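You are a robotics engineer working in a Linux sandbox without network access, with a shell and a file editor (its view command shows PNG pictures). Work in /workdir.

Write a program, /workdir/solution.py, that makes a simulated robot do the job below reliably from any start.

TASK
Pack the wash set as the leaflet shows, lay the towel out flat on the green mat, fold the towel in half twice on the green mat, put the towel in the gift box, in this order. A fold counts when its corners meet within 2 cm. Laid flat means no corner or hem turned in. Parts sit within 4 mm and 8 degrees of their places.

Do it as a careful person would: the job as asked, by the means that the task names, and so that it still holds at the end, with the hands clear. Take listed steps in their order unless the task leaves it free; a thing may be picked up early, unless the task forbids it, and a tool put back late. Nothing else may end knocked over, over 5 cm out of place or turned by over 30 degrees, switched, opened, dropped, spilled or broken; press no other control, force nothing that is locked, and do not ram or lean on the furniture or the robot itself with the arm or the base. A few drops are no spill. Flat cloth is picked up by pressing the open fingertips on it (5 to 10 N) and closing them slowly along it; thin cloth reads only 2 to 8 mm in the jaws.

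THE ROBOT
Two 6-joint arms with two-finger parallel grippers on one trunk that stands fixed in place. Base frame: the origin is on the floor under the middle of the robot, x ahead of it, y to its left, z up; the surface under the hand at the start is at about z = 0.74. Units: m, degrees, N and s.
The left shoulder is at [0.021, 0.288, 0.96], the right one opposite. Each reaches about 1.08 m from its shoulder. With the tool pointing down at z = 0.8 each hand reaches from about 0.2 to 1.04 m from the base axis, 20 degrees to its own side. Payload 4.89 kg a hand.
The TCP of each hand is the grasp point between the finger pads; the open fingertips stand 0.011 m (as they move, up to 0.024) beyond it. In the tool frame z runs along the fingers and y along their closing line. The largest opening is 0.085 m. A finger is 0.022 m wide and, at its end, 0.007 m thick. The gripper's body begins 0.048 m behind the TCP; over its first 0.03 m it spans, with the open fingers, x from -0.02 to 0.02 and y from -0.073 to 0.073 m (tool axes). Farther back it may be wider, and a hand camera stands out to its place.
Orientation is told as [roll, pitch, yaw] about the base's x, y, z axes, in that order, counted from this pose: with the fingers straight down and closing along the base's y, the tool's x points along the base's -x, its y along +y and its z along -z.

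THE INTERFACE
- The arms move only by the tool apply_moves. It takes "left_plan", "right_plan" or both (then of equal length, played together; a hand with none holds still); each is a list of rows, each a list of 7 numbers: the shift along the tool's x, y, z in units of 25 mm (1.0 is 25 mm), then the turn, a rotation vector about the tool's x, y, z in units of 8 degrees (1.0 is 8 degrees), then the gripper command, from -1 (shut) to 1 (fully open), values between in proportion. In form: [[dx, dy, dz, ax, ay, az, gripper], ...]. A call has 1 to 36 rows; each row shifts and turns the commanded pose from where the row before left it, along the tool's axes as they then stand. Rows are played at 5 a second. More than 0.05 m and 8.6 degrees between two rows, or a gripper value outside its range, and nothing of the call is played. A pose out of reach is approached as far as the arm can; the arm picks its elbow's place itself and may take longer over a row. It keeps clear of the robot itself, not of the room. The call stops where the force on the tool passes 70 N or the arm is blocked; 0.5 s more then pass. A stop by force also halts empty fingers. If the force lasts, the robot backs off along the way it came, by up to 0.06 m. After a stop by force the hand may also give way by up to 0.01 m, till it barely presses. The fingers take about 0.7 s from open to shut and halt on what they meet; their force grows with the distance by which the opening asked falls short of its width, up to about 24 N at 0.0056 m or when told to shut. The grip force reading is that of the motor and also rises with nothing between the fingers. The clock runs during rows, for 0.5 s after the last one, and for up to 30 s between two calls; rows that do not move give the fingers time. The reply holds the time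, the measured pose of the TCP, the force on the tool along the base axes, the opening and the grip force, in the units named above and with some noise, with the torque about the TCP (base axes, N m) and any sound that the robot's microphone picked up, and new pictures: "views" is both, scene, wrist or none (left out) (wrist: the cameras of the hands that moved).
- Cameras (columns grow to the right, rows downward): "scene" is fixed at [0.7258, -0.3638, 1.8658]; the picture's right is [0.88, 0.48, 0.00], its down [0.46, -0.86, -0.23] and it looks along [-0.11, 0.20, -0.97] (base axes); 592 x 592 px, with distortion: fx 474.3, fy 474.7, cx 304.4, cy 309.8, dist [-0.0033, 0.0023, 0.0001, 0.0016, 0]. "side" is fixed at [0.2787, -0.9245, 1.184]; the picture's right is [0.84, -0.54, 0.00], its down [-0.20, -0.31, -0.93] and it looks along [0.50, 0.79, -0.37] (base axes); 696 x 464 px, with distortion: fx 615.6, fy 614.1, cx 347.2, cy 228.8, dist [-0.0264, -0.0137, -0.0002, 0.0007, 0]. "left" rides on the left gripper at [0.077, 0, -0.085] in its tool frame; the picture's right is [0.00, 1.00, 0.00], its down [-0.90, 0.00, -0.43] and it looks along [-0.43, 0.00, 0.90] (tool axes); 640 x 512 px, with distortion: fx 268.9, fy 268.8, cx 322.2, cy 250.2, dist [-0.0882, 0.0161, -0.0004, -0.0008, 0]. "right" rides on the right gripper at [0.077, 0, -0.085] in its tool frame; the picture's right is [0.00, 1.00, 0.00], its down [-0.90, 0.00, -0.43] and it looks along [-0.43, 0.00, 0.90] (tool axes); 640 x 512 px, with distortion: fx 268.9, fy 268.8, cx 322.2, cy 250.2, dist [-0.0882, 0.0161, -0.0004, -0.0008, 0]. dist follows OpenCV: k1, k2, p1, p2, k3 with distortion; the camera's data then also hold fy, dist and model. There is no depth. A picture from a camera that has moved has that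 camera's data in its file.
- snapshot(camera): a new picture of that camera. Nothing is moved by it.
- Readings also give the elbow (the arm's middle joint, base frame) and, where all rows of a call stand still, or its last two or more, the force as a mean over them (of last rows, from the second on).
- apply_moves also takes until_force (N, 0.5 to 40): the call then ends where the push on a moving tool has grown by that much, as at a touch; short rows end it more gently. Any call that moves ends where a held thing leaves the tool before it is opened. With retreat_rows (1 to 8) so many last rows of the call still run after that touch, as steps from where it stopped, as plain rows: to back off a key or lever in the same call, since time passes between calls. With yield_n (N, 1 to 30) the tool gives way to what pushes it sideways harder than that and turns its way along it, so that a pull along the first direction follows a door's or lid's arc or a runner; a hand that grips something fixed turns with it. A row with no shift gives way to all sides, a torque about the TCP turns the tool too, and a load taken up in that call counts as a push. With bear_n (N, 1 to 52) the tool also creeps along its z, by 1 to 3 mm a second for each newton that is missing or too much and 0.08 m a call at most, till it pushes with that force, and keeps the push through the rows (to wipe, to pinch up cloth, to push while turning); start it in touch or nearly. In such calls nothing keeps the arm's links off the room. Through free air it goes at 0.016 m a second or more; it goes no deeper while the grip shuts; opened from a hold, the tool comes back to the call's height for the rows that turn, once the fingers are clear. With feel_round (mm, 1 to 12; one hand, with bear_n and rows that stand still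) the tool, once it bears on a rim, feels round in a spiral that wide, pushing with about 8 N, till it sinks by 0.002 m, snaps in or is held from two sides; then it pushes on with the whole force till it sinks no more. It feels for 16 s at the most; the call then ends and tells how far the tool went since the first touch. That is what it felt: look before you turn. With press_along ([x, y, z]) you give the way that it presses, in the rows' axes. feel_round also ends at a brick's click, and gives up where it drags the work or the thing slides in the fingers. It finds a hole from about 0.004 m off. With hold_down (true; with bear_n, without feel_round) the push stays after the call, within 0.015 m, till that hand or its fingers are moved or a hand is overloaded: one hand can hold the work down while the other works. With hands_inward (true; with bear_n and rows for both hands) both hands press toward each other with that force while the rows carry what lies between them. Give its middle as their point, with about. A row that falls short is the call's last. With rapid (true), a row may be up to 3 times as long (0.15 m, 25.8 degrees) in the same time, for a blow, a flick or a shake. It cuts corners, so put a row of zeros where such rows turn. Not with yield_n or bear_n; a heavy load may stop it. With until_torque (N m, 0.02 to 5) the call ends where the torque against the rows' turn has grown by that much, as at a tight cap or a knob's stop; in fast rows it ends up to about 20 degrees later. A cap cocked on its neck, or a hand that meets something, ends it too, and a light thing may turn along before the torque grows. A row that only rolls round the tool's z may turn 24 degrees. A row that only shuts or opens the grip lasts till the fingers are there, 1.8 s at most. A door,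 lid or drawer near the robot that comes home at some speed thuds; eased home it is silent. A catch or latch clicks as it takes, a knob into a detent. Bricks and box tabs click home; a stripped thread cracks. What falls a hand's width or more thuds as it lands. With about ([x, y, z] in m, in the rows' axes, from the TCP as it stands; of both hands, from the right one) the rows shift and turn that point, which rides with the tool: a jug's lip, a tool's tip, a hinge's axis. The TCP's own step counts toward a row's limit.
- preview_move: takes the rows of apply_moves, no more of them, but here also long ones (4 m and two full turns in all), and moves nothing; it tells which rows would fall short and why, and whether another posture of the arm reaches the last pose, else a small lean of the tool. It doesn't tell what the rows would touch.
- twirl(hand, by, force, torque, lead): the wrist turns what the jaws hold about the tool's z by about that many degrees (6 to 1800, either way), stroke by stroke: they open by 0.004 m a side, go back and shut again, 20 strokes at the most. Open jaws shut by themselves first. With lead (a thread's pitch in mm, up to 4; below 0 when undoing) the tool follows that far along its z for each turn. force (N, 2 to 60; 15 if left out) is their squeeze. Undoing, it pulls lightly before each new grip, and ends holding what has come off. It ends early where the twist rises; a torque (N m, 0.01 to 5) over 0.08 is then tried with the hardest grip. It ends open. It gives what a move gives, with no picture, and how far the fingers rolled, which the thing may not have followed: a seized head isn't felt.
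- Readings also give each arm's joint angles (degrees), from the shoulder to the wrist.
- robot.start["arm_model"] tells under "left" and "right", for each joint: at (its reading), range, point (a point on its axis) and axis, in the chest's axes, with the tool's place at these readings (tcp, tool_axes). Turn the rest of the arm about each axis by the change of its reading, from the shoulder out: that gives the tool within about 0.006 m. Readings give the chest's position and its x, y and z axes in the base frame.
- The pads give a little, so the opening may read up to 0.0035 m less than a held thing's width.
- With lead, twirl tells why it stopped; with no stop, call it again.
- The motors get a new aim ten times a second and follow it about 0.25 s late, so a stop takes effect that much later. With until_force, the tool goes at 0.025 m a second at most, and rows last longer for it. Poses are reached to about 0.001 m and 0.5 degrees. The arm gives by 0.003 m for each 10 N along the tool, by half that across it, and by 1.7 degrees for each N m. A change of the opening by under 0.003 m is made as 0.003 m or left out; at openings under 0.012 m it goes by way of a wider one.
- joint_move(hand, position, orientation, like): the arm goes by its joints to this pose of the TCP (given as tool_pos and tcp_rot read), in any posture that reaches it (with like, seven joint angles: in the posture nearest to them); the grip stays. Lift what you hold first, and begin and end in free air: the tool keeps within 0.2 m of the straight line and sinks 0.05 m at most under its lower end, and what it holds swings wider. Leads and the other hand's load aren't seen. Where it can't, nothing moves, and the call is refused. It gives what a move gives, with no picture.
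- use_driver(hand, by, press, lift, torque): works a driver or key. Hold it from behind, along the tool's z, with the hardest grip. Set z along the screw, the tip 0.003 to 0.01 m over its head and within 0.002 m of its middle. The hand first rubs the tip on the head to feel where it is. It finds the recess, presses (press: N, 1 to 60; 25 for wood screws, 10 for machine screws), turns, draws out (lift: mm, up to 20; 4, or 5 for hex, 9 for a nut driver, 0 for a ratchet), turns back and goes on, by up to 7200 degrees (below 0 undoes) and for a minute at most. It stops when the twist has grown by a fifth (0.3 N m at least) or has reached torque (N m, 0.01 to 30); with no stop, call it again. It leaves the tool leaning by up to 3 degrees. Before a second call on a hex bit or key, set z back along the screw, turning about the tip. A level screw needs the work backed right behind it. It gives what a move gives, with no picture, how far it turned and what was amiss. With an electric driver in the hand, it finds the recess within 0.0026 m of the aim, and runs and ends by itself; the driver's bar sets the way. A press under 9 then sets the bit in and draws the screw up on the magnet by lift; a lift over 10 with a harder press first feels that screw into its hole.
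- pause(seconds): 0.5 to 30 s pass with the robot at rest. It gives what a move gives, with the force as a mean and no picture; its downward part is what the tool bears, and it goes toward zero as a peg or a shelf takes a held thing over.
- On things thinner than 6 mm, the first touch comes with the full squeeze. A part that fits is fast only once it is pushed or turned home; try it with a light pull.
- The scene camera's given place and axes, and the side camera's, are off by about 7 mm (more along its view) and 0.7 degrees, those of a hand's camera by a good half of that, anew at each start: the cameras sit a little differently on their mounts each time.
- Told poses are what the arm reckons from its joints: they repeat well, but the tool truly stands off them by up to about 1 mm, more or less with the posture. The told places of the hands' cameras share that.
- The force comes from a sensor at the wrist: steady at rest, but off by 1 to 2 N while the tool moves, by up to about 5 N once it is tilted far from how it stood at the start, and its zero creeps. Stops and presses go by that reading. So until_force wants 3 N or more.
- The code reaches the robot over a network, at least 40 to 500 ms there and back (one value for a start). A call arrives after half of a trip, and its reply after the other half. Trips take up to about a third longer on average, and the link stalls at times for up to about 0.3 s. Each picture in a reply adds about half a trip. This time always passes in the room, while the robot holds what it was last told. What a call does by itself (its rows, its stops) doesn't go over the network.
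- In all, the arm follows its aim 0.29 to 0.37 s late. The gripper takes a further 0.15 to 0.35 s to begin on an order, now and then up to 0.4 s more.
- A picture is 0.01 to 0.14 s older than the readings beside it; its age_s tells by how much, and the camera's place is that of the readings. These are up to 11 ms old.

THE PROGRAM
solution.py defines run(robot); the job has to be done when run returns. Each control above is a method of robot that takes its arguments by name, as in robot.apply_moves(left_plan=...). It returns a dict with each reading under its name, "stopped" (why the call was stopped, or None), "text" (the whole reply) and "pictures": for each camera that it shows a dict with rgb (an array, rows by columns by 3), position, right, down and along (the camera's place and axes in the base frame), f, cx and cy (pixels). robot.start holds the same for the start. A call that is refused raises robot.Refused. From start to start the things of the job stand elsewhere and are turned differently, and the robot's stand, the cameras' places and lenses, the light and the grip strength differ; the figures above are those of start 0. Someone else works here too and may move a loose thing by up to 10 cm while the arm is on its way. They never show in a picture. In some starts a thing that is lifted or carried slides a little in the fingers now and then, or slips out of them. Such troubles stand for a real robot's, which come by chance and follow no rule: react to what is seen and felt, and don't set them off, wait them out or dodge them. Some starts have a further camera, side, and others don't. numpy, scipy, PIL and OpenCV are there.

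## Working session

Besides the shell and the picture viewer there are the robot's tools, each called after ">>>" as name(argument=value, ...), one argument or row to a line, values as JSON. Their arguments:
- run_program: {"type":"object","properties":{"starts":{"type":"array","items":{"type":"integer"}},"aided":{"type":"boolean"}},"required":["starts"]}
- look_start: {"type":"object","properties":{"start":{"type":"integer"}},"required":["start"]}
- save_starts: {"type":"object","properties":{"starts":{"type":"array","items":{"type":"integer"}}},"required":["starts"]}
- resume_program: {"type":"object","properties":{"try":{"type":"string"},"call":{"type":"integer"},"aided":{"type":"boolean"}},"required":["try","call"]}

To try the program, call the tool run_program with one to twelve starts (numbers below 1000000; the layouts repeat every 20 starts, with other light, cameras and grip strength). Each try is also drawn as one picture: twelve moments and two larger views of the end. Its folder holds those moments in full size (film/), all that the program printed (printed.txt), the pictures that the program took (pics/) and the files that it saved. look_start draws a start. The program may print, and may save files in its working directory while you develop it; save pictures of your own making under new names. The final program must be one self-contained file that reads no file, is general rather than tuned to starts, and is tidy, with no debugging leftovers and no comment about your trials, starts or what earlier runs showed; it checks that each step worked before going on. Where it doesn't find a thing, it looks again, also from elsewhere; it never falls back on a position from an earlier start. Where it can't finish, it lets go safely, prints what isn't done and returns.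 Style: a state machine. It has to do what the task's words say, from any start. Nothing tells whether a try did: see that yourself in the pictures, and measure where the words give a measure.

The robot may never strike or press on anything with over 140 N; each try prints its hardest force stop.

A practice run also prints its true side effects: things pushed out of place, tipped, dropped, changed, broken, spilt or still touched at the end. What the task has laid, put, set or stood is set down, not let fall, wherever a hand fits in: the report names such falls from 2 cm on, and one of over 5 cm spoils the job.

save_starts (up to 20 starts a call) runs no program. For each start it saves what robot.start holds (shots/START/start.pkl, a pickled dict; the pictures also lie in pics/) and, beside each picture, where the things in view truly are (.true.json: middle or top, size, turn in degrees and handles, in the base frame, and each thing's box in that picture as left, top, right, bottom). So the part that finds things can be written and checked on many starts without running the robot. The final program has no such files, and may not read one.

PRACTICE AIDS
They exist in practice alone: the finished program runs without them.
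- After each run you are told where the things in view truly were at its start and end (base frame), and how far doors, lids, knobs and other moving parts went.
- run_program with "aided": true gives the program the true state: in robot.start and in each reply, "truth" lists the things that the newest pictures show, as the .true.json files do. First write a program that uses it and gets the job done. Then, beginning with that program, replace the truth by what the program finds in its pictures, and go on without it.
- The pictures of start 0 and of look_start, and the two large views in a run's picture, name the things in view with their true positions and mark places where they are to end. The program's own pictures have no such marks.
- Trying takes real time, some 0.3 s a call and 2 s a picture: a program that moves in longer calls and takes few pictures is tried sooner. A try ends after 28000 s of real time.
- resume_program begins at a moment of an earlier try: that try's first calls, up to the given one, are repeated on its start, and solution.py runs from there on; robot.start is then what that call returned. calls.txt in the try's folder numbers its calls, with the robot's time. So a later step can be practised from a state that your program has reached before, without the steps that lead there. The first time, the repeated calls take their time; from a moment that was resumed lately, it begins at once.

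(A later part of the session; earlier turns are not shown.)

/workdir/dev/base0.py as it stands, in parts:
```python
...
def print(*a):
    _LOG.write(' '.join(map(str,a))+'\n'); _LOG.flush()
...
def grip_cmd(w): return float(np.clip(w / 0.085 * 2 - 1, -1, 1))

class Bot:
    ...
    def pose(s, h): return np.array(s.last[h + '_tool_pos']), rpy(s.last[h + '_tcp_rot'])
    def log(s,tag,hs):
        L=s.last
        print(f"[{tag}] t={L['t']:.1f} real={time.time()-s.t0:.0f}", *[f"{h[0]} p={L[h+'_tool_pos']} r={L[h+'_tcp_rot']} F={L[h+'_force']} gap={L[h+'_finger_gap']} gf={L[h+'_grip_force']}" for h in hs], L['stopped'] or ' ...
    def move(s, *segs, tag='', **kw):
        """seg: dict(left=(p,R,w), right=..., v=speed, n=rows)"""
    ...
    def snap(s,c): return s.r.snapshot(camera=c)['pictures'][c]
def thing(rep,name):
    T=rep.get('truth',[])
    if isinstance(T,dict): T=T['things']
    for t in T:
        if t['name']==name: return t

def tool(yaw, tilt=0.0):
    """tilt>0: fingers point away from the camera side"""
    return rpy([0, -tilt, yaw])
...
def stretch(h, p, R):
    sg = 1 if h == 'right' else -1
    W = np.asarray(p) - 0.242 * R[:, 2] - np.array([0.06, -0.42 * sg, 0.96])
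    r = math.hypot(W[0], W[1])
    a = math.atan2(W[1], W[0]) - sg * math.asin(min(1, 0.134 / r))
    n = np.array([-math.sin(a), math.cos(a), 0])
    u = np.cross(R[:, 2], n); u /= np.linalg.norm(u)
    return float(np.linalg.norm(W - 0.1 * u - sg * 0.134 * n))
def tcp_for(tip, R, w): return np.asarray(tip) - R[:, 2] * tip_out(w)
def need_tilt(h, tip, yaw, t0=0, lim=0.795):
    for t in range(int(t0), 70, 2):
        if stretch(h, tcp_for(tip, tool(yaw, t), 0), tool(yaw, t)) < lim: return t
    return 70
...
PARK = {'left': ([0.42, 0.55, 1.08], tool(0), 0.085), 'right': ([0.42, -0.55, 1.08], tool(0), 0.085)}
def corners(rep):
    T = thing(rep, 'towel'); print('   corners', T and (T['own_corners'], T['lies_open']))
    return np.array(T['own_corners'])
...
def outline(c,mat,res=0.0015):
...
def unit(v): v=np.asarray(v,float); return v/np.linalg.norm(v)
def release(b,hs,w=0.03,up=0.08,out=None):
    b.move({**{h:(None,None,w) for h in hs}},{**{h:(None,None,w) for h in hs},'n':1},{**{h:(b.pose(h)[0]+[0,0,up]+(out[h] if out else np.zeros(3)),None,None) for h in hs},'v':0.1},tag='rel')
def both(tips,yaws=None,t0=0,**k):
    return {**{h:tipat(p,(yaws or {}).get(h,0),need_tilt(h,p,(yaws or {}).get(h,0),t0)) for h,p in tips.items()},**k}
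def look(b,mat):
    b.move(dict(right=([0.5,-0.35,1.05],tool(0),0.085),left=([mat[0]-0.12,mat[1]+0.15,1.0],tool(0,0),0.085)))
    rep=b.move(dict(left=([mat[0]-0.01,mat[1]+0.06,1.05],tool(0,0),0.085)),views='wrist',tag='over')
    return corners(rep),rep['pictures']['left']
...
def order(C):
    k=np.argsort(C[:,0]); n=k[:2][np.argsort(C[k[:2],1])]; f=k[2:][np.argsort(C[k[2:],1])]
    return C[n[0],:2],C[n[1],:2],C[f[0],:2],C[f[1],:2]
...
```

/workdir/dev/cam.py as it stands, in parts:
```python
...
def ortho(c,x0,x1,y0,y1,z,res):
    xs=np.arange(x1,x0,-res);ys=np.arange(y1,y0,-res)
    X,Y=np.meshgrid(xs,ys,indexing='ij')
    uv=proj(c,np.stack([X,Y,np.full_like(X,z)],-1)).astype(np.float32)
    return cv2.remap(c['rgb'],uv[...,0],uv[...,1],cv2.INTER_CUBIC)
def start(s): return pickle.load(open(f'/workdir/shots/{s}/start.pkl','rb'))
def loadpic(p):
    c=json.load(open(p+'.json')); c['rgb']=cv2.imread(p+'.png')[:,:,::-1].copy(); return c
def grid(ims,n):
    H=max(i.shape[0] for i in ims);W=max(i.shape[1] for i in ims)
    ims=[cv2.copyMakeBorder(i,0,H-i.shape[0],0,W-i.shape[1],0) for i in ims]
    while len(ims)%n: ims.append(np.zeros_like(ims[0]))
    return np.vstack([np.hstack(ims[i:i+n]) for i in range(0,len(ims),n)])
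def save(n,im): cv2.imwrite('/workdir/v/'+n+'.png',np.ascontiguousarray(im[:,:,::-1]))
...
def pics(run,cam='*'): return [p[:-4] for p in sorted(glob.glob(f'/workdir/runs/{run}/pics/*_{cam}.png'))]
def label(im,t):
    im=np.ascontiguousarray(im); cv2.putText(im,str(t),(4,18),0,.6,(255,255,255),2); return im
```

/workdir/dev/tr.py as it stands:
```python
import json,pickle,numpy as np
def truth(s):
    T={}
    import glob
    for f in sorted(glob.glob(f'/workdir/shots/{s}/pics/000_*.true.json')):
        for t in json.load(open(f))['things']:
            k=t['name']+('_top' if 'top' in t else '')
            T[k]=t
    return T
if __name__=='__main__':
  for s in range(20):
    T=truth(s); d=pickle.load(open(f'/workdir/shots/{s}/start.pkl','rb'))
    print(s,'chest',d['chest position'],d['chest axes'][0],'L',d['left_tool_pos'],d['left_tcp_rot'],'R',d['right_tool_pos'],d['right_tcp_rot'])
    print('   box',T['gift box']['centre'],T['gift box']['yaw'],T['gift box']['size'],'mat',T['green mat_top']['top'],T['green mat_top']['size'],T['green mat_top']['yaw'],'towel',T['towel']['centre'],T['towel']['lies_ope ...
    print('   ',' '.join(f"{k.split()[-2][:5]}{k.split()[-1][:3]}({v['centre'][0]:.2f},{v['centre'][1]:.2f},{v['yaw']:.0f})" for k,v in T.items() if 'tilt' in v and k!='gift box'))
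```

View /workdir/v/a.png

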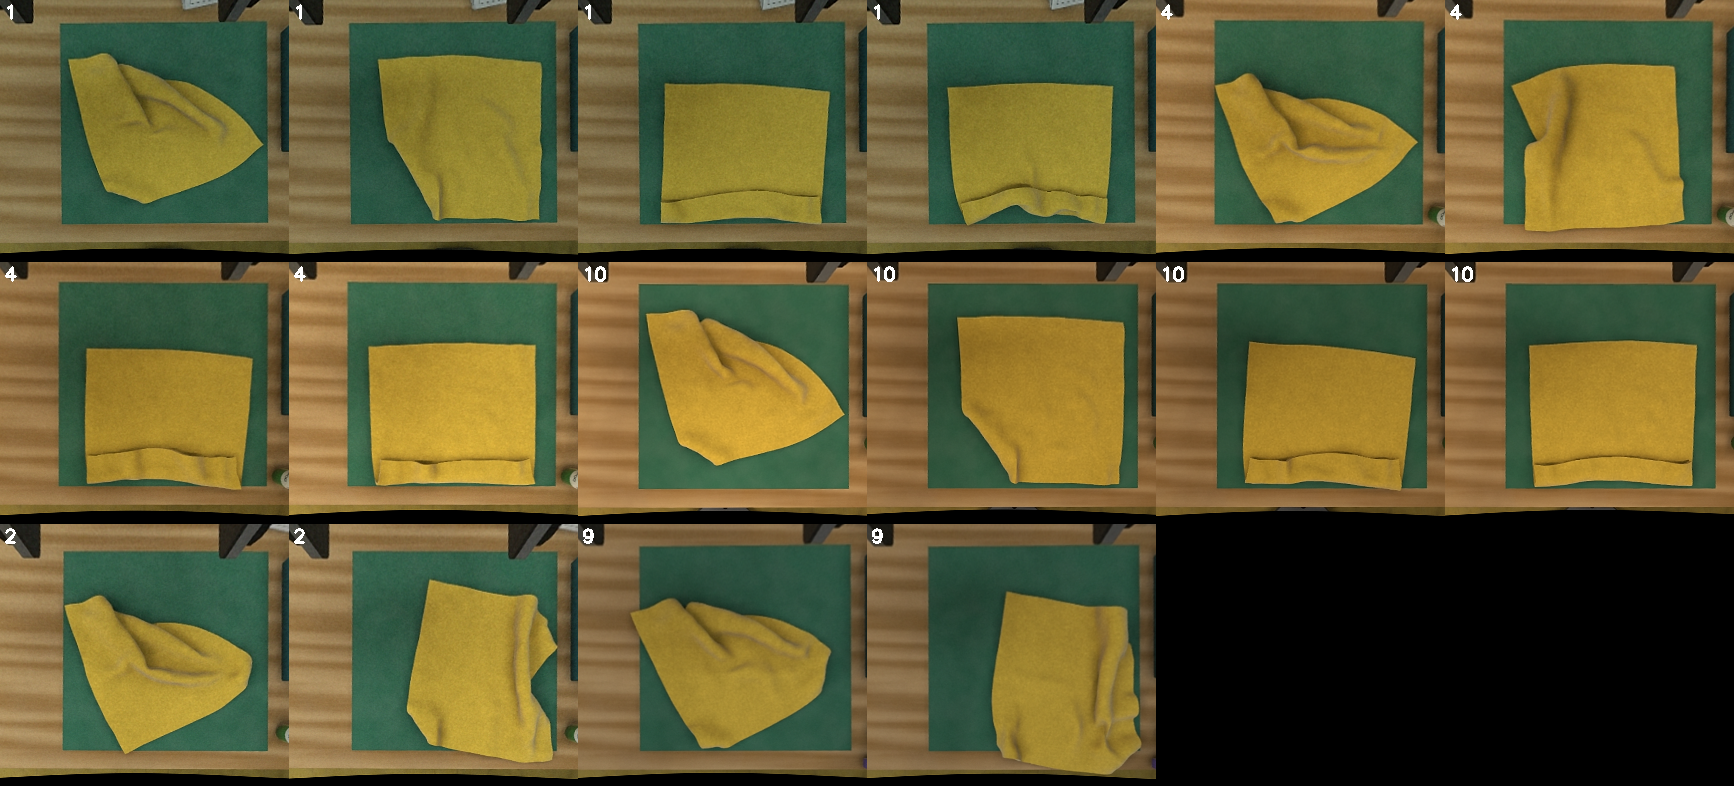

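```bash
cd /workdir/dev
cat > e6.py <<'E'
def Rz(a): return Rotation.from_euler('z',a,degrees=True).as_matrix()
def Rax(ax,a): return Rotation.from_rotvec(np.asarray(ax,float)*math.radians(a)).as_matrix()
def reachR(h,tip,R,ax=(0,-1,0),t0=0):
    for t in range(int(t0),72,2):
        Q=Rax(ax,t)@R
        if stretch(h,tcp_for(tip,Q,0),Q)<0.795: break
    return (tcp_for(tip,Q,0),Q,0.0)
def resample(O,d=0.002):
    from scipy.ndimage import gaussian_filter1d
    O=gaussian_filter1d(O,1.0,axis=0,mode='wrap')
    if np.sum(O[:,0]*np.roll(O[:,1],-1)-O[:,1]*np.roll(O[:,0],-1))<0: O=O[::-1]
    Q=np.vstack([O,O[:1]]); s=np.r_[0,np.cumsum(np.linalg.norm(np.diff(Q,axis=0),axis=1))]
    t=np.arange(0,s[-1],d); return np.stack([np.interp(t,s,Q[:,0]),np.interp(t,s,Q[:,1])],1)
def vertices(O,k=7):
    a=O-np.roll(O,k,0); c=np.roll(O,-k,0)-O
    ang=np.degrees(np.arctan2(a[:,0]*c[:,1]-a[:,1]*c[:,0],(a*c).sum(1)))
    return [(i,ang[i]) for i in range(len(O)) if ang[i]>25 and ang[i]>=np.roll(ang,k-i)[:2*k+1].max()]
def edge_grip(O,p,u,w,inset=-0.002):
    v=np.array([-u[1],u[0]]); d=O-p; k=(abs(d@v)<0.009)&(np.linalg.norm(d,axis=1)<0.06)
    return p+u*((d[k]@u).min()+inset+w/2)
def pinch3(b,G,w=0.045,F=7,rows=8,z=0.745,views=None,high=0.09,drop=0.0025):
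    """G: hand -> (xy,u,yaw)"""
    R={};T={}
    for h,(p,u,yaw) in G.items():
        t=need_tilt(h,[p[0],p[1],z],yaw); sg=np.sign(tool(yaw)[:2,1]@u)
        roll=np.degrees(drop/w)
        R[h]=Rax(np.cross([u[0],u[1],0],[0,0,1]),roll)@tool(yaw,t)
        T[h]=np.array([p[0],p[1],z-drop/2])-R[h][:,0]*0.011*min(1,t/10)
    at=lambda h,dz:(tcp_for(T[h]+[0,0,dz],R[h],w),R[h],w)
    b.move({h:at(h,high) for h in G},{**{h:at(h,0.003) for h in G},'v':0.15},tag='above')
    plan=[[0,0,0,0,0,0,grip_cmd(w)]]*4
    for i in range(rows): plan.append([0.004*(-1)**i,0,0,0,0,0,grip_cmd(w+(0.013-w)*(i+1)/rows)])
    plan+=[[0,0,0,0,0,0,-1]]*3
    a={h+'_plan':plan for h in G}
    if views: a['views']=views
    b.last=b.r.apply_moves(**a,bear_n=F)
    for h in G: b.grip[h]=0.0
    b.log('pinch',list(G))
    print('GAP',w,[b.last[h+'_finger_gap'] for h in G])
    return all(b.last[h+'_finger_gap']>0.002 for h in G)
def lay3(b,mat,O,A,B,fwd,w=0.045):
    e=unit(B-A); n=np.array([e[1],-e[0]])*(-1 if fwd else 1); yaw=np.degrees(np.arctan2(e[1],e[0]))-90
    A=edge_grip(O,A+n*0.013,e,w); B=edge_grip(O,B+n*0.013,-e,w)
    if not pinch3(b,{'right':(A,e,yaw),'left':(B,-e,yaw)},w=w):
        release(b,('left','right'),w=w); return False
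    span=np.linalg.norm(B-A)-w+0.004
    x0=mat[0]-0.185+0.02+0.013; yr=mat[1]-span/2
    R={h:b.pose(h)[1] for h in ('left','right')}
    def at(x,z,**k): return dict(right=reachR('right',[x,yr,z],tool(0)),left=reachR('left',[x,yr+span,z],tool(0)),**k)
    up=dict(right=reachR('right',[*(A+e*w/2+n*0.02),0.80],R['right']),left=reachR('left',[*(B-e*w/2+n*0.02),0.80],R['left']))
    if not fwd:
        b.move(up,at(x0+0.15,1.08),at(x0+0.29,1.07),{'left':(None,)*3,'n':2},tag='far')
        b.move(at(x0+0.29,1.03),at(x0+0.20,0.935,v=0.15),at(x0+0.12,0.84,v=0.15),at(x0+0.07,0.785,v=0.15),at(x0+0.035,0.76,v=0.1),at(x0,0.752,v=0.1),tag='laid')
    else:
        x1=x0+0.274
        b.move(up,at(x1-0.15,1.05),at(x1-0.33,1.07),{'left':(None,)*3,'n':2},tag='near')
        b.move(at(x1-0.31,1.03),at(x1-0.21,0.935,v=0.15),at(x1-0.13,0.84,v=0.15),at(x1-0.08,0.785,v=0.15),at(x1-0.04,0.765,v=0.1),at(x1,0.757,v=0.1),tag='laid')
    release(b,('left','right'),w=w)
    return True
def flat3(b,robot):
    T=thing(robot.start,'towel'); c=np.array(T['own_corners'][2]); m=np.array(T['centre'])
    mat=np.array(thing(robot.start,'green mat')['top'])
    b.move(dict(right=PARK['right']))
    for k in range(3):
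        u=unit((m-c)[:2]); yaw=np.degrees(np.arctan2(u[1],u[0]))-90
        p=c[:2]+u*(0.0225+0.003*k)
        if pinch3(b,{'left':(p,u,yaw)},z=c[2]): break
        release(b,['left'],up=0.05,w=0.045); c=corners(robot.snapshot(camera='left'))[2]
    q=np.array([mat[0]-0.04,mat[1]-0.12,0.765])
    b.move(both({'left':[p[0],p[1]-0.02,0.765]},{'left':yaw}),both({'left':q},{'left':10},v=0.15),both({'left':q+[0,-0.015,-0.015]},{'left':10}),tag='drag')
    release(b,['left'],w=0.045)
    for k in range(4):
        C,pic=look(b,mat); O=resample(outline(pic,mat))
        if k and min(np.linalg.norm(C[i]-C[i-1]) for i in range(4))>0.285 and min(np.linalg.norm(C[i]-C[i-2]) for i in range(2))>0.405: return mat,C,O
        V=[O[i] for i,a in vertices(O)]
        near=lambda p:min(V,key=lambda v:np.linalg.norm(v-p[:2]))
        if k==0 or np.linalg.norm(C[0]-C[1])<0.27:
            A=near(C[2]); B=min((v for v in V if np.linalg.norm(v-C[3,:2])<0.08 and np.linalg.norm(v-A)>0.18),key=lambda v:np.linalg.norm(v-A))
            lay3(b,mat,O,A,B,False)
        else: lay3(b,mat,O,near(C[1]),near(C[0]),True)
def fold1(b,mat,C,O,var):
    nr,nl,fr,fl=order(C); w=0.045
    e=unit(fl-fr); n=np.array([-e[1],e[0]]); a0=np.degrees(np.arctan2(e[1],e[0]))-90
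    S={'right':1,'left':-1}; P={'right':fr,'left':fl}; Q={'right':nr,'left':nl}
    G={};E={}
    for h in S:
        if var<3:
            u=unit(e*S[h]+n); G[h]=(edge_grip(O,P[h],u,w,0.002),u,a0+45*S[h]); E[h]=Q[h]+unit(e*S[h]-n)*0.04
        else:
            u=e*S[h]; G[h]=(edge_grip(O,P[h]+n*0.004,u,w),u,a0); E[h]=Q[h]+u*0.04+n*0.0
    if not pinch3(b,G,w=w): release(b,('left','right'),w=w); return False
    R0={h:b.pose(h)[1] for h in S}
    R1={}
    for h in S:
        if var==0: R1[h]=tool(a0+135*S[h])
        if var==1: R1[h]=Rax([0,-1,0],40)@tool(a0+110*S[h])
        if var==2: R1[h]=Rax([0,-1,0],45)@tool(a0+45*S[h])
        if var==3: R1[h]=tool(a0,65)
    segs=[]
    for s,z in ((0.08,0.045),(0.25,0.09),(0.5,0.11),(0.75,0.09),(0.92,0.05),(1,0.02 if var else 0.014)):
        g={'v':0.12}
        for h in S:
            rv=Rotation.from_matrix(R1[h]@R0[h].T).as_rotvec()
            p0=G[h][0]+e*S[h]*0.014
            g[h]=reachR(h,[*(p0+(E[h]-p0)*s),0.742+z],Rotation.from_rotvec(rv*s).as_matrix()@R0[h])
        segs.append(g)
    b.move(*segs,views='wrist',tag='fold'); corners(b.last)
    b.snap('side')
    wo=0.022
    b.move({h:(None,None,wo) for h in S},{**{h:(None,None,wo) for h in S},'n':1},{**{h:(b.pose(h)[0]+[*((n-e*S[h]*(var==0))*0.05),0.006],None,None) for h in S},'v':0.08},{h:(b.pose(h)[0]+[*(n*0.05),0.08],None,None) for h in S},tag='rel')
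    return True
def run(robot):
    b=Bot(robot)
    var=VARS[round(robot.start['pictures']['scene']['f'],1)]; print('var',var)
    r=flat3(b,robot)
    if r is None: return
    mat,C,O=r
    for k in range(2):
        if fold1(b,mat,C,O,var): break
        C,pic=look(b,mat); O=resample(outline(pic,mat))
    b.move({h:(b.pose(h)[0]+[-0.03,0,0.06],tool(0),None) for h in ('left','right')})
    C,pic=look(b,mat); O=resample(outline(pic,mat))
    xm=(O[:,0].min()+O[:,0].max())/2
    k=abs(O[:,0]-xm)<0.01; w=0.05
    P=np.array([xm,O[k,1].max()+0.002-w/2]); Q=np.array([xm,O[k,1].min()+0.045])
    pinch3(b,{'left':(P,np.array([0,-1.]),0)},w=w,views='wrist',z=0.75,drop=0.006)
    segs=[]
    for s,z in ((0.08,0.045),(0.25,0.09),(0.5,0.11),(0.75,0.09),(0.92,0.06),(1,0.03)):
        segs.append(dict(left=reachR('left',[*(P+(Q-P)*s),0.742+z],Rax([1,0,0],s*(30 if var%2 else 0))@tool(0)),v=0.12))
    b.move(*segs,views='wrist',tag='fold2')
    b.snap('side')
    p=b.pose('left')[0]
    b.move(dict(left=(None,None,0.035)),dict(left=(None,None,0.035)),dict(left=(p+[0,-0.06,0.008],None,None),v=0.08),dict(left=(p+[0,-0.06,0.09],None,None)),tag='rel')
    look(b,mat)
E
cat > mk.py <<'E'
import sys,pickle
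starts=eval(sys.argv[2]); nv=int(sys.argv[3])
V={round(pickle.load(open(f'/workdir/shots/{s}/start.pkl','rb'))['pictures']['scene']['f'],1):i%nv for i,s in enumerate(starts)}
open('/workdir/solution.py','w').write(open('/workdir/dev/base0.py').read()+f'\nVARS={V}\n'+''.join(open('/workdir/dev/'+f).read() for f in sys.argv[1].split(',')))
E
python3 mk.py e6.py "[0,1,2,3,4,6,8,10]" 4; python3 -m py_compile ../solution.py
```

```text
(no output)
```

>>> run_program(
  starts=[0,1,2,3,4,6,8,10],
  aided=true,
)

```text
start 0: the program ran to its end; ended at 124 s after 33 calls; force stops 0; side effects: none; picture: runs/007_start0/film.png
truly, at the start (base frame, m): tooth mug middle [0.62, -0.503, 0.785], turned -72.0 degrees; shampoo bottle middle [0.649, -0.417, 0.786], turned 130.0 degrees; shower gel bottle middle [0.771, -0.551, 0.786], turned -139.0 degrees; toothpaste tube middle [0.59, -0.313, 0.793], turned 129.0 degrees; travel toothbrush middle [0.639, -0.353, 0.797], turned -66.0 degrees; guest soap middle [0.636, -0.257, 0.773], turned 0.0 degrees; floss pack middle [0.585, -0.167, 0.769], turned 69.0 degrees; towel middle [0.763, 0.457, 0.759], its own corners [[0.733, 0.541, 0.745], [0.813, 0.446, 0.742], [0.751, 0.326, 0.743], [0.667, 0.498, 0.744]], 35% lying open; green mat top [0.77, 0.105, 0.742], turned -90.0 degrees; gift box top [0.825, -0.218, 0.744], turned -90.0 degrees; gift box middle [0.825, -0.28, 0.76], turned -90.0 degrees
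truly, at the end (base frame, m): tooth mug middle [0.62, -0.503, 0.785], turned -72.0 degrees; shampoo bottle middle [0.649, -0.417, 0.786], turned 130.0 degrees; shower gel bottle middle [0.771, -0.551, 0.786], turned -139.0 degrees; toothpaste tube middle [0.59, -0.313, 0.793], turned 129.0 degrees; travel toothbrush middle [0.639, -0.353, 0.797], turned -66.0 degrees; guest soap middle [0.636, -0.257, 0.773], turned 0.0 degrees; floss pack middle [0.585, -0.167, 0.769], turned 69.0 degrees; towel middle [0.791, 0.094, 0.746], its own corners [[0.877, 0.249, 0.745], [0.912, -0.034, 0.747], [0.679, -0.072, 0.745], [0.635, 0.221, 0.745]], 87% lying open; green mat top [0.77, 0.105, 0.742], turned -90.0 degrees; gift box top [0.825, -0.218, 0.744], turned -90.0 degrees; gift box middle [0.825, -0.28, 0.76], turned -90.0 degrees; leaflet middle [1.06, -0.316, 0.873], turned -90.0 degrees

start 1: the program ran to its end; ended at 123 s after 27 calls; force stops 0; side effects: none; picture: runs/007_start1/film.png
truly, at the start (base frame, m): tooth mug middle [0.572, -0.392, 0.785], turned -103.0 degrees; shampoo bottle middle [0.54, -0.22, 0.786], turned 53.0 degrees; shower gel bottle middle [0.577, -0.323, 0.786], turned 8.0 degrees; toothpaste tube middle [0.601, -0.193, 0.793], turned -7.0 degrees; travel toothbrush middle [0.633, -0.353, 0.797], turned -88.0 degrees; guest soap middle [0.609, -0.511, 0.773], turned 16.0 degrees; floss pack middle [0.622, -0.27, 0.769], turned -4.0 degrees; towel middle [0.742, 0.375, 0.758], its own corners [[0.744, 0.464, 0.744], [0.793, 0.35, 0.742], [0.681, 0.243, 0.745], [0.665, 0.439, 0.744]], 37% lying open; green mat top [0.72, 0.105, 0.742], turned -90.0 degrees; gift box top [0.775, -0.218, 0.744], turned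 -90.0 degrees; gift box middle [0.775, -0.28, 0.76], turned -90.0 degrees
truly, at the end (base frame, m): tooth mug middle [0.572, -0.392, 0.785], turned -103.0 degrees; shampoo bottle middle [0.54, -0.22, 0.786], turned 53.0 degrees; shower gel bottle middle [0.577, -0.323, 0.786], turned 8.0 degrees; toothpaste tube middle [0.601, -0.193, 0.793], turned -7.0 degrees; travel toothbrush middle [0.633, -0.353, 0.797], turned -88.0 degrees; guest soap middle [0.609, -0.511, 0.773], turned 16.0 degrees; floss pack middle [0.622, -0.27, 0.769], turned -4.0 degrees; towel middle [0.69, 0.12, 0.746], its own corners [[0.851, 0.25, 0.747], [0.813, -0.043, 0.745], [0.533, -0.01, 0.745], [0.603, 0.206, 0.745]], 96% lying open; green mat top [0.72, 0.105, 0.742], turned -90.0 degrees; gift box top [0.775, -0.218, 0.744], turned -90.0 degrees; leaflet middle [1.06, -0.121, 0.873], turned -79.0 degrees; gift box middle [0.775, -0.28, 0.76], turned -90.0 degrees

start 2: the program ran to its end; ended at 147 s after 36 calls; force stops 0; side effects: none; picture: runs/007_start2/film.png
truly, at the start (base frame, m): tooth mug middle [0.671, -0.368, 0.785], turned 72.0 degrees; shampoo bottle middle [0.669, -0.066, 0.786], turned -80.0 degrees; shower gel bottle middle [0.66, -0.228, 0.786], turned -23.0 degrees; toothpaste tube middle [0.719, -0.14, 0.793], turned 104.0 degrees; travel toothbrush middle [0.694, -0.276, 0.797], turned -84.0 degrees; guest soap middle [0.649, -0.148, 0.773], turned -60.0 degrees; floss pack middle [0.722, -0.214, 0.769], turned -32.0 degrees; towel middle [0.803, 0.422, 0.759], its own corners [[0.814, 0.511, 0.744], [0.844, 0.391, 0.742], [0.729, 0.309, 0.745], [0.732, 0.508, 0.743]], 37% lying open; green mat top [0.82, 0.155, 0.742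], turned -90.0 degrees; gift box top [0.875, -0.168, 0.744], turned -90.0 degrees; gift box middle [0.875, -0.23, 0.76], turned -90.0 degrees
truly, at the end (base frame, m): tooth mug middle [0.671, -0.368, 0.785], turned 72.0 degrees; shampoo bottle middle [0.669, -0.066, 0.786], turned -80.0 degrees; shower gel bottle middle [0.66, -0.228, 0.786], turned -23.0 degrees; toothpaste tube middle [0.719, -0.14, 0.793], turned 104.0 degrees; travel toothbrush middle [0.694, -0.276, 0.797], turned -84.0 degrees; guest soap middle [0.649, -0.148, 0.773], turned -60.0 degrees; floss pack middle [0.722, -0.214, 0.769], turned -32.0 degrees; towel middle [0.843, 0.08, 0.752], its own corners [[0.857, 0.131, 0.762], [0.998, 0.016, 0.747], [0.708, 0.0, 0.745], [0.825, 0.11, 0.758]], 47% lying open; green mat top [0.82, 0.155, 0.742], turned -90.0 degrees; gift box top [0.875, -0.168, 0.744], turned -90.0 degrees

start 3: the program ran to its end; ended at 143 s after 33 calls; force stops 0; side effects: none; picture: runs/007_start3/film.png
truly, at the start (base frame, m): tooth mug middle [0.508, -0.223, 0.785], turned 44.0 degrees; shampoo bottle middle [0.55, -0.039, 0.786], turned -28.0 degrees; shower gel bottle middle [0.571, -0.312, 0.786], turned -108.0 degrees; toothpaste tube middle [0.513, -0.37, 0.793], turned -112.0 degrees; travel toothbrush middle [0.506, -0.127, 0.797], turned -116.0 degrees; guest soap middle [0.721, -0.423, 0.773], turned 87.0 degrees; floss pack middle [0.547, -0.119, 0.769], turned -96.0 degrees; towel middle [0.605, 0.449, 0.758], its own corners [[0.61, 0.538, 0.744], [0.655, 0.422, 0.743], [0.535, 0.32, 0.745], [0.532, 0.512, 0.743]], 37% lying open; green mat top [0.67, 0.205, 0.742], turned -90.0 degrees; gift box top [0.725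, -0.118, 0.744], turned -90.0 degrees; gift box middle [0.725, -0.18, 0.76], turned -90.0 degrees
truly, at the end (base frame, m): tooth mug middle [0.508, -0.223, 0.785], turned 44.0 degrees; shampoo bottle middle [0.55, -0.039, 0.786], turned -28.0 degrees; shower gel bottle middle [0.571, -0.312, 0.786], turned -108.0 degrees; toothpaste tube middle [0.513, -0.37, 0.793], turned -112.0 degrees; travel toothbrush middle [0.506, -0.127, 0.797], turned -116.0 degrees; guest soap middle [0.721, -0.423, 0.773], turned 87.0 degrees; floss pack middle [0.547, -0.119, 0.769], turned -96.0 degrees; towel middle [0.661, 0.208, 0.745], its own corners [[0.814, 0.34, 0.745], [0.808, 0.064, 0.747], [0.516, 0.063, 0.745], [0.525, 0.361, 0.745]], 98% lying open; green mat top [0.67, 0.205, 0.742], turned -90.0 degrees; gift box top [0.725, -0.118, 0.744], turned -90.0 degrees; leaflet middle [1.039, -0.109, 0.873], turned -82.0 degrees; gift box middle [0.725, -0.18, 0.76], turned -90.0 degrees

start 4: the program ran to its end; ended at 126 s after 29 calls; force stops 0; side effects: none; picture: runs/007_start4/film.png
truly, at the start (base frame, m): tooth mug middle [0.687, -0.471, 0.785], turned -111.0 degrees; shampoo bottle middle [0.653, -0.11, 0.786], turned 24.0 degrees; shower gel bottle middle [0.645, -0.347, 0.786], turned -9.0 degrees; toothpaste tube middle [0.725, -0.211, 0.793], turned -164.0 degrees; travel toothbrush middle [0.676, -0.3, 0.797], turned -93.0 degrees; guest soap middle [0.629, -0.163, 0.773], turned -10.0 degrees; floss pack middle [0.714, -0.15, 0.769], turned 143.0 degrees; towel middle [0.801, 0.359, 0.759], its own corners [[0.825, 0.445, 0.744], [0.838, 0.321, 0.742], [0.7, 0.261, 0.745], [0.755, 0.454, 0.743]], 37% lying open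; green mat top [0.82, 0.105, 0.742], turned -90.0 degrees; gift box top [0.875, -0.218, 0.744], turned -90.0 degrees
truly, at the end (base frame, m): tooth mug middle [0.687, -0.471, 0.785], turned -111.0 degrees; shampoo bottle middle [0.653, -0.11, 0.786], turned 24.0 degrees; shower gel bottle middle [0.645, -0.347, 0.786], turned -9.0 degrees; toothpaste tube middle [0.725, -0.211, 0.793], turned -164.0 degrees; travel toothbrush middle [0.676, -0.3, 0.797], turned -93.0 degrees; guest soap middle [0.629, -0.163, 0.773], turned -10.0 degrees; floss pack middle [0.714, -0.15, 0.769], turned 143.0 degrees; towel middle [0.812, 0.107, 0.746], its own corners [[0.955, 0.252, 0.749], [0.96, -0.037, 0.746], [0.702, -0.042, 0.745], [0.719, 0.253, 0.748]], 90% lying open; green mat top [0.82, 0.105, 0.742], turned -90.0 degrees; gift box top [0.875, -0.218, 0.744], turned -90.0 degrees; leaflet middle [1.141, -0.187, 0.873], turned -102.0 degrees; gift box middle [0.875, -0.28, 0.76], turned -90.0 degrees

start 6: the program ran to its end; ended at 109 s after 31 calls; force stops 0; side effects: none; picture: runs/007_start6/film.png
truly, at the start (base frame, m): tooth mug middle [0.733, -0.352, 0.785], turned -85.0 degrees; shampoo bottle middle [0.695, -0.163, 0.786], turned 81.0 degrees; shower gel bottle middle [0.674, -0.274, 0.786], turned -60.0 degrees; toothpaste tube middle [0.71, -0.028, 0.793], turned 147.0 degrees; travel toothbrush middle [0.778, -0.254, 0.797], turned -75.0 degrees; guest soap middle [0.717, -0.218, 0.773], turned 161.0 degrees; floss pack middle [0.769, -0.111, 0.769], turned 48.0 degrees; towel middle [0.81, 0.483, 0.758], its own corners [[0.809, 0.573, 0.744], [0.863, 0.461, 0.743], [0.746, 0.35, 0.745], [0.732, 0.545, 0.744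]], 37% lying open; green mat top [0.87, 0.205, 0.742], turned -90.0 degrees; gift box top [0.925, -0.118, 0.744], turned -90.0 degrees; gift box middle [0.925, -0.18, 0.76], turned -90.0 degrees
truly, at the end (base frame, m): tooth mug middle [0.733, -0.352, 0.785], turned -85.0 degrees; shampoo bottle middle [0.695, -0.163, 0.786], turned 81.0 degrees; shower gel bottle middle [0.674, -0.274, 0.786], turned -60.0 degrees; toothpaste tube middle [0.699, -0.047, 0.749], turned 127.0 degrees; travel toothbrush middle [0.778, -0.254, 0.797], turned -75.0 degrees; guest soap middle [0.717, -0.218, 0.773], turned 161.0 degrees; floss pack middle [0.769, -0.111, 0.769], turned 48.0 degrees; towel middle [0.998, 0.224, 0.758], its own corners [[1.032, 0.34, 0.747], [0.993, 0.097, 0.745], [1.009, 0.11, 0.782], [0.94, 0.375, 0.745]], 35% lying open; green mat top [0.87, 0.205, 0.742], turned -90.0 degrees; gift box top [0.925, -0.118, 0.744], turned -90.0 degrees; leaflet middle [1.231, -0.042, 0.873], turned -77.0 degrees; gift box middle [0.925, -0.18, 0.76], turned -90.0 degrees

start 8: the program ran to its end; ended at 135 s after 31 calls; force stops 0; side effects: none; picture: runs/007_start8/film.png
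truly, at the start (base frame, m): tooth mug middle [0.761, -0.538, 0.785], turned 99.0 degrees; shampoo bottle middle [0.741, -0.417, 0.786], turned 61.0 degrees; shower gel bottle middle [0.675, -0.169, 0.786], turned 28.0 degrees; toothpaste tube middle [0.758, -0.309, 0.793], turned -45.0 degrees; travel toothbrush middle [0.738, -0.358, 0.797], turned -80.0 degrees; guest soap middle [0.754, -0.189, 0.773], turned -118.0 degrees; floss pack middle [0.688, -0.269, 0.769], turned -97.0 degrees; towel middle [0.915, 0.367, 0.757], its own corners [[0.931, 0.455, 0.743], [0.957, 0.333, 0.743], [0.829, 0.259, 0.743], [0.856, 0.445, 0.744]], 37% lying open; green mat top [0.87, 0.055, 0.742], turned -90.0 degrees; gift box top [0.925, -0.268, 0.744], turned -90.0 degrees; gift box middle [0.925, -0.33, 0.76], turned -90.0 degrees
truly, at the end (base frame, m): tooth mug middle [0.761, -0.538, 0.785], turned 99.0 degrees; shampoo bottle middle [0.741, -0.417, 0.786], turned 61.0 degrees; shower gel bottle middle [0.675, -0.169, 0.786], turned 28.0 degrees; toothpaste tube middle [0.758, -0.309, 0.793], turned -45.0 degrees; travel toothbrush middle [0.738, -0.358, 0.797], turned -80.0 degrees; guest soap middle [0.754, -0.189, 0.773], turned -118.0 degrees; floss pack middle [0.688, -0.269, 0.769], turned -97.0 degrees; towel middle [0.872, 0.039, 0.748], its own corners [[1.012, 0.182, 0.746], [0.98, -0.083, 0.746], [0.752, -0.126, 0.745], [0.723, 0.169, 0.745]], 86% lying open; green mat top [0.87, 0.055, 0.742], turned -90.0 degrees; gift box top [0.925, -0.268, 0.744], turned -90.0 degrees; leaflet middle [1.225, -0.173, 0.873], turned -85.0 degrees; gift box middle [0.925, -0.33, 0.76], turned -90.0 degrees

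start 10: the program ran to its end; ended at 128 s after 36 calls; force stops 0; side effects: none; picture: runs/007_start10/film.png
truly, at the start (base frame, m): tooth mug middle [0.539, -0.594, 0.785], turned -151.0 degrees; shampoo bottle middle [0.567, -0.229, 0.786], turned -111.0 degrees; shower gel bottle middle [0.515, -0.516, 0.786], turned 114.0 degrees; toothpaste tube middle [0.565, -0.458, 0.793], turned 6.0 degrees; travel toothbrush middle [0.572, -0.418, 0.797], turned -90.0 degrees; guest soap middle [0.495, -0.367, 0.773], turned 89.0 degrees; floss pack middle [0.551, -0.332, 0.769], turned -15.0 degrees; towel middle [0.699, 0.331, 0.757], its own corners [[0.663, 0.415, 0.744], [0.757, 0.329, 0.742], [0.693, 0.193, 0.745], [0.589, 0.366, 0.744]], 37% lying open; green mat top [0.67, 0.005, 0.742], turned -90.0 degrees; gift box top [0.725, -0.318, 0.744], turned -90.0 degrees; gift box middle [0.725, -0.38, 0.76], turned -90.0 degrees
truly, at the end (base frame, m): tooth mug middle [0.539, -0.594, 0.785], turned -151.0 degrees; shampoo bottle middle [0.567, -0.23, 0.786], turned -128.0 degrees; shower gel bottle middle [0.515, -0.516, 0.786], turned 114.0 degrees; toothpaste tube middle [0.565, -0.458, 0.793], turned 6.0 degrees; travel toothbrush middle [0.572, -0.418, 0.797], turned -90.0 degrees; guest soap middle [0.495, -0.367, 0.773], turned 89.0 degrees; floss pack middle [0.551, -0.332, 0.769], turned -15.0 degrees; towel middle [0.557, -0.069, 0.755], its own corners [[0.482, -0.139, 0.752], [0.456, -0.116, 0.751], [0.481, -0.129, 0.745], [0.516, -0.135, 0.778]], 28% lying open; green mat top [0.67, 0.005, 0.742], turned -90.0 degrees; gift box top [0.725, -0.318, 0.744], turned -90.0 degrees; gift box middle [0.725, -0.38,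 0.76], turned -90.0 degrees
```

```bash
cd /workdir/dev; cat > seq.py <<'E'
import sys
from cam import *
from tr import truth
run=sys.argv[1]; ims=[]; n=int(sys.argv[2]) if len(sys.argv)>2 else 5
for d in sorted(glob.glob(f'/workdir/runs/{run}_start*'),key=lambda d:int(d.split('start')[1])):
  s=int(d.split('start')[1]); m=truth(s%20)['green mat_top']['top']; row=[]
  for p in pics(os.path.basename(d),'left')[1:]:
    c=loadpic(p)
    if c['position'][2]>1.05: row.append(label(ortho(c,m[0]-.23,m[0]+.2,m[1]-.21,m[1]+.24,0.745,0.0022),s))
  row=row[-n:]
  ims+=row+[np.zeros((10,10,3),np.uint8)]*(n-len(row))
save('a',grid(ims,2*n))
E
python3 seq.py 007 5; cd ../runs; grep  'var\|GAP\|stopped' 007*/log.txt | sed 's/007_start//; s/.log.txt:/ /' | cut -c1-60 | tr '\n' ';'
```

```text
0 var 0;0 GAP 0.045 [0.004];0 GAP 0.045 [0.0061, 0.0068];0 GAP 0.045 [0.0068, 0.0086];0 GAP 0.045 [0.0119, 0.0115];0 GAP 0.045 [0.0112, 0.0119];1 var 1;1 GAP 0.045 [0.0048];1 GAP 0.045 [0.004, 0.0075];1 GAP 0.045 [0.0008, 0.0068];1 GAP 0.045 [0.002, 0.0064];1 GAP 0.045 [0.0, 0.004];10 var 3;10 GAP 0.045 [0.004];10 GAP 0.045 [0.0056, 0.0061];10 GAP 0.045 [0.0072, 0.0056];10 GAP 0.045 [0.0077, 0.0083];10 GAP 0.05 [0.0083];2 var 2;2 GAP 0.045 [0.005];2 GAP 0.045 [0.004, 0.0043];2 GAP 0.045 [0.0068, 0.0065];2 GAP 0.045 [0.0043, 0.0043];2 [fold] t=106.0 real=464 l p=[0.9111, 0.2643, 0.8225] r=[1.;2 GAP 0.05 [0.0076];3 var 3;3 GAP 0.045 [0.0047];3 GAP 0.045 [0.0039, 0.0081];3 GAP 0.045 [0.0044, 0.0039];3 GAP 0.045 [0.0047, 0.0039];3 GAP 0.045 [0.006, 0.006];4 var 0;4 GAP 0.045 [0.004];4 GAP 0.045 [0.0065, 0.0059];4 GAP 0.045 [0.0059, 0.0065];4 GAP 0.045 [0.0, 0.0068];4 GAP 0.045 [0.0, 0.0072];6 var 1;6 GAP 0.045 [0.0052];6 GAP 0.045 [0.0044, 0.0064];6 GAP 0.045 [0.0449, 0.0449];6 GAP 0.045 [0.0439, 0.0449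];6 [above] t=101.8 real=337 l p=[0.9525, 0.3456, 0.8784] r=[-;6 GAP 0.045 [0.0, 0.0];8 var 2;8 GAP 0.045 [0.0048];8 GAP 0.045 [0.0072, 0.0044];8 GAP 0.045 [0.0, 0.0068];8 GAP 0.045 [0.0064, 0.0064];8 GAP 0.045 [0.0068, 0.0072];
```

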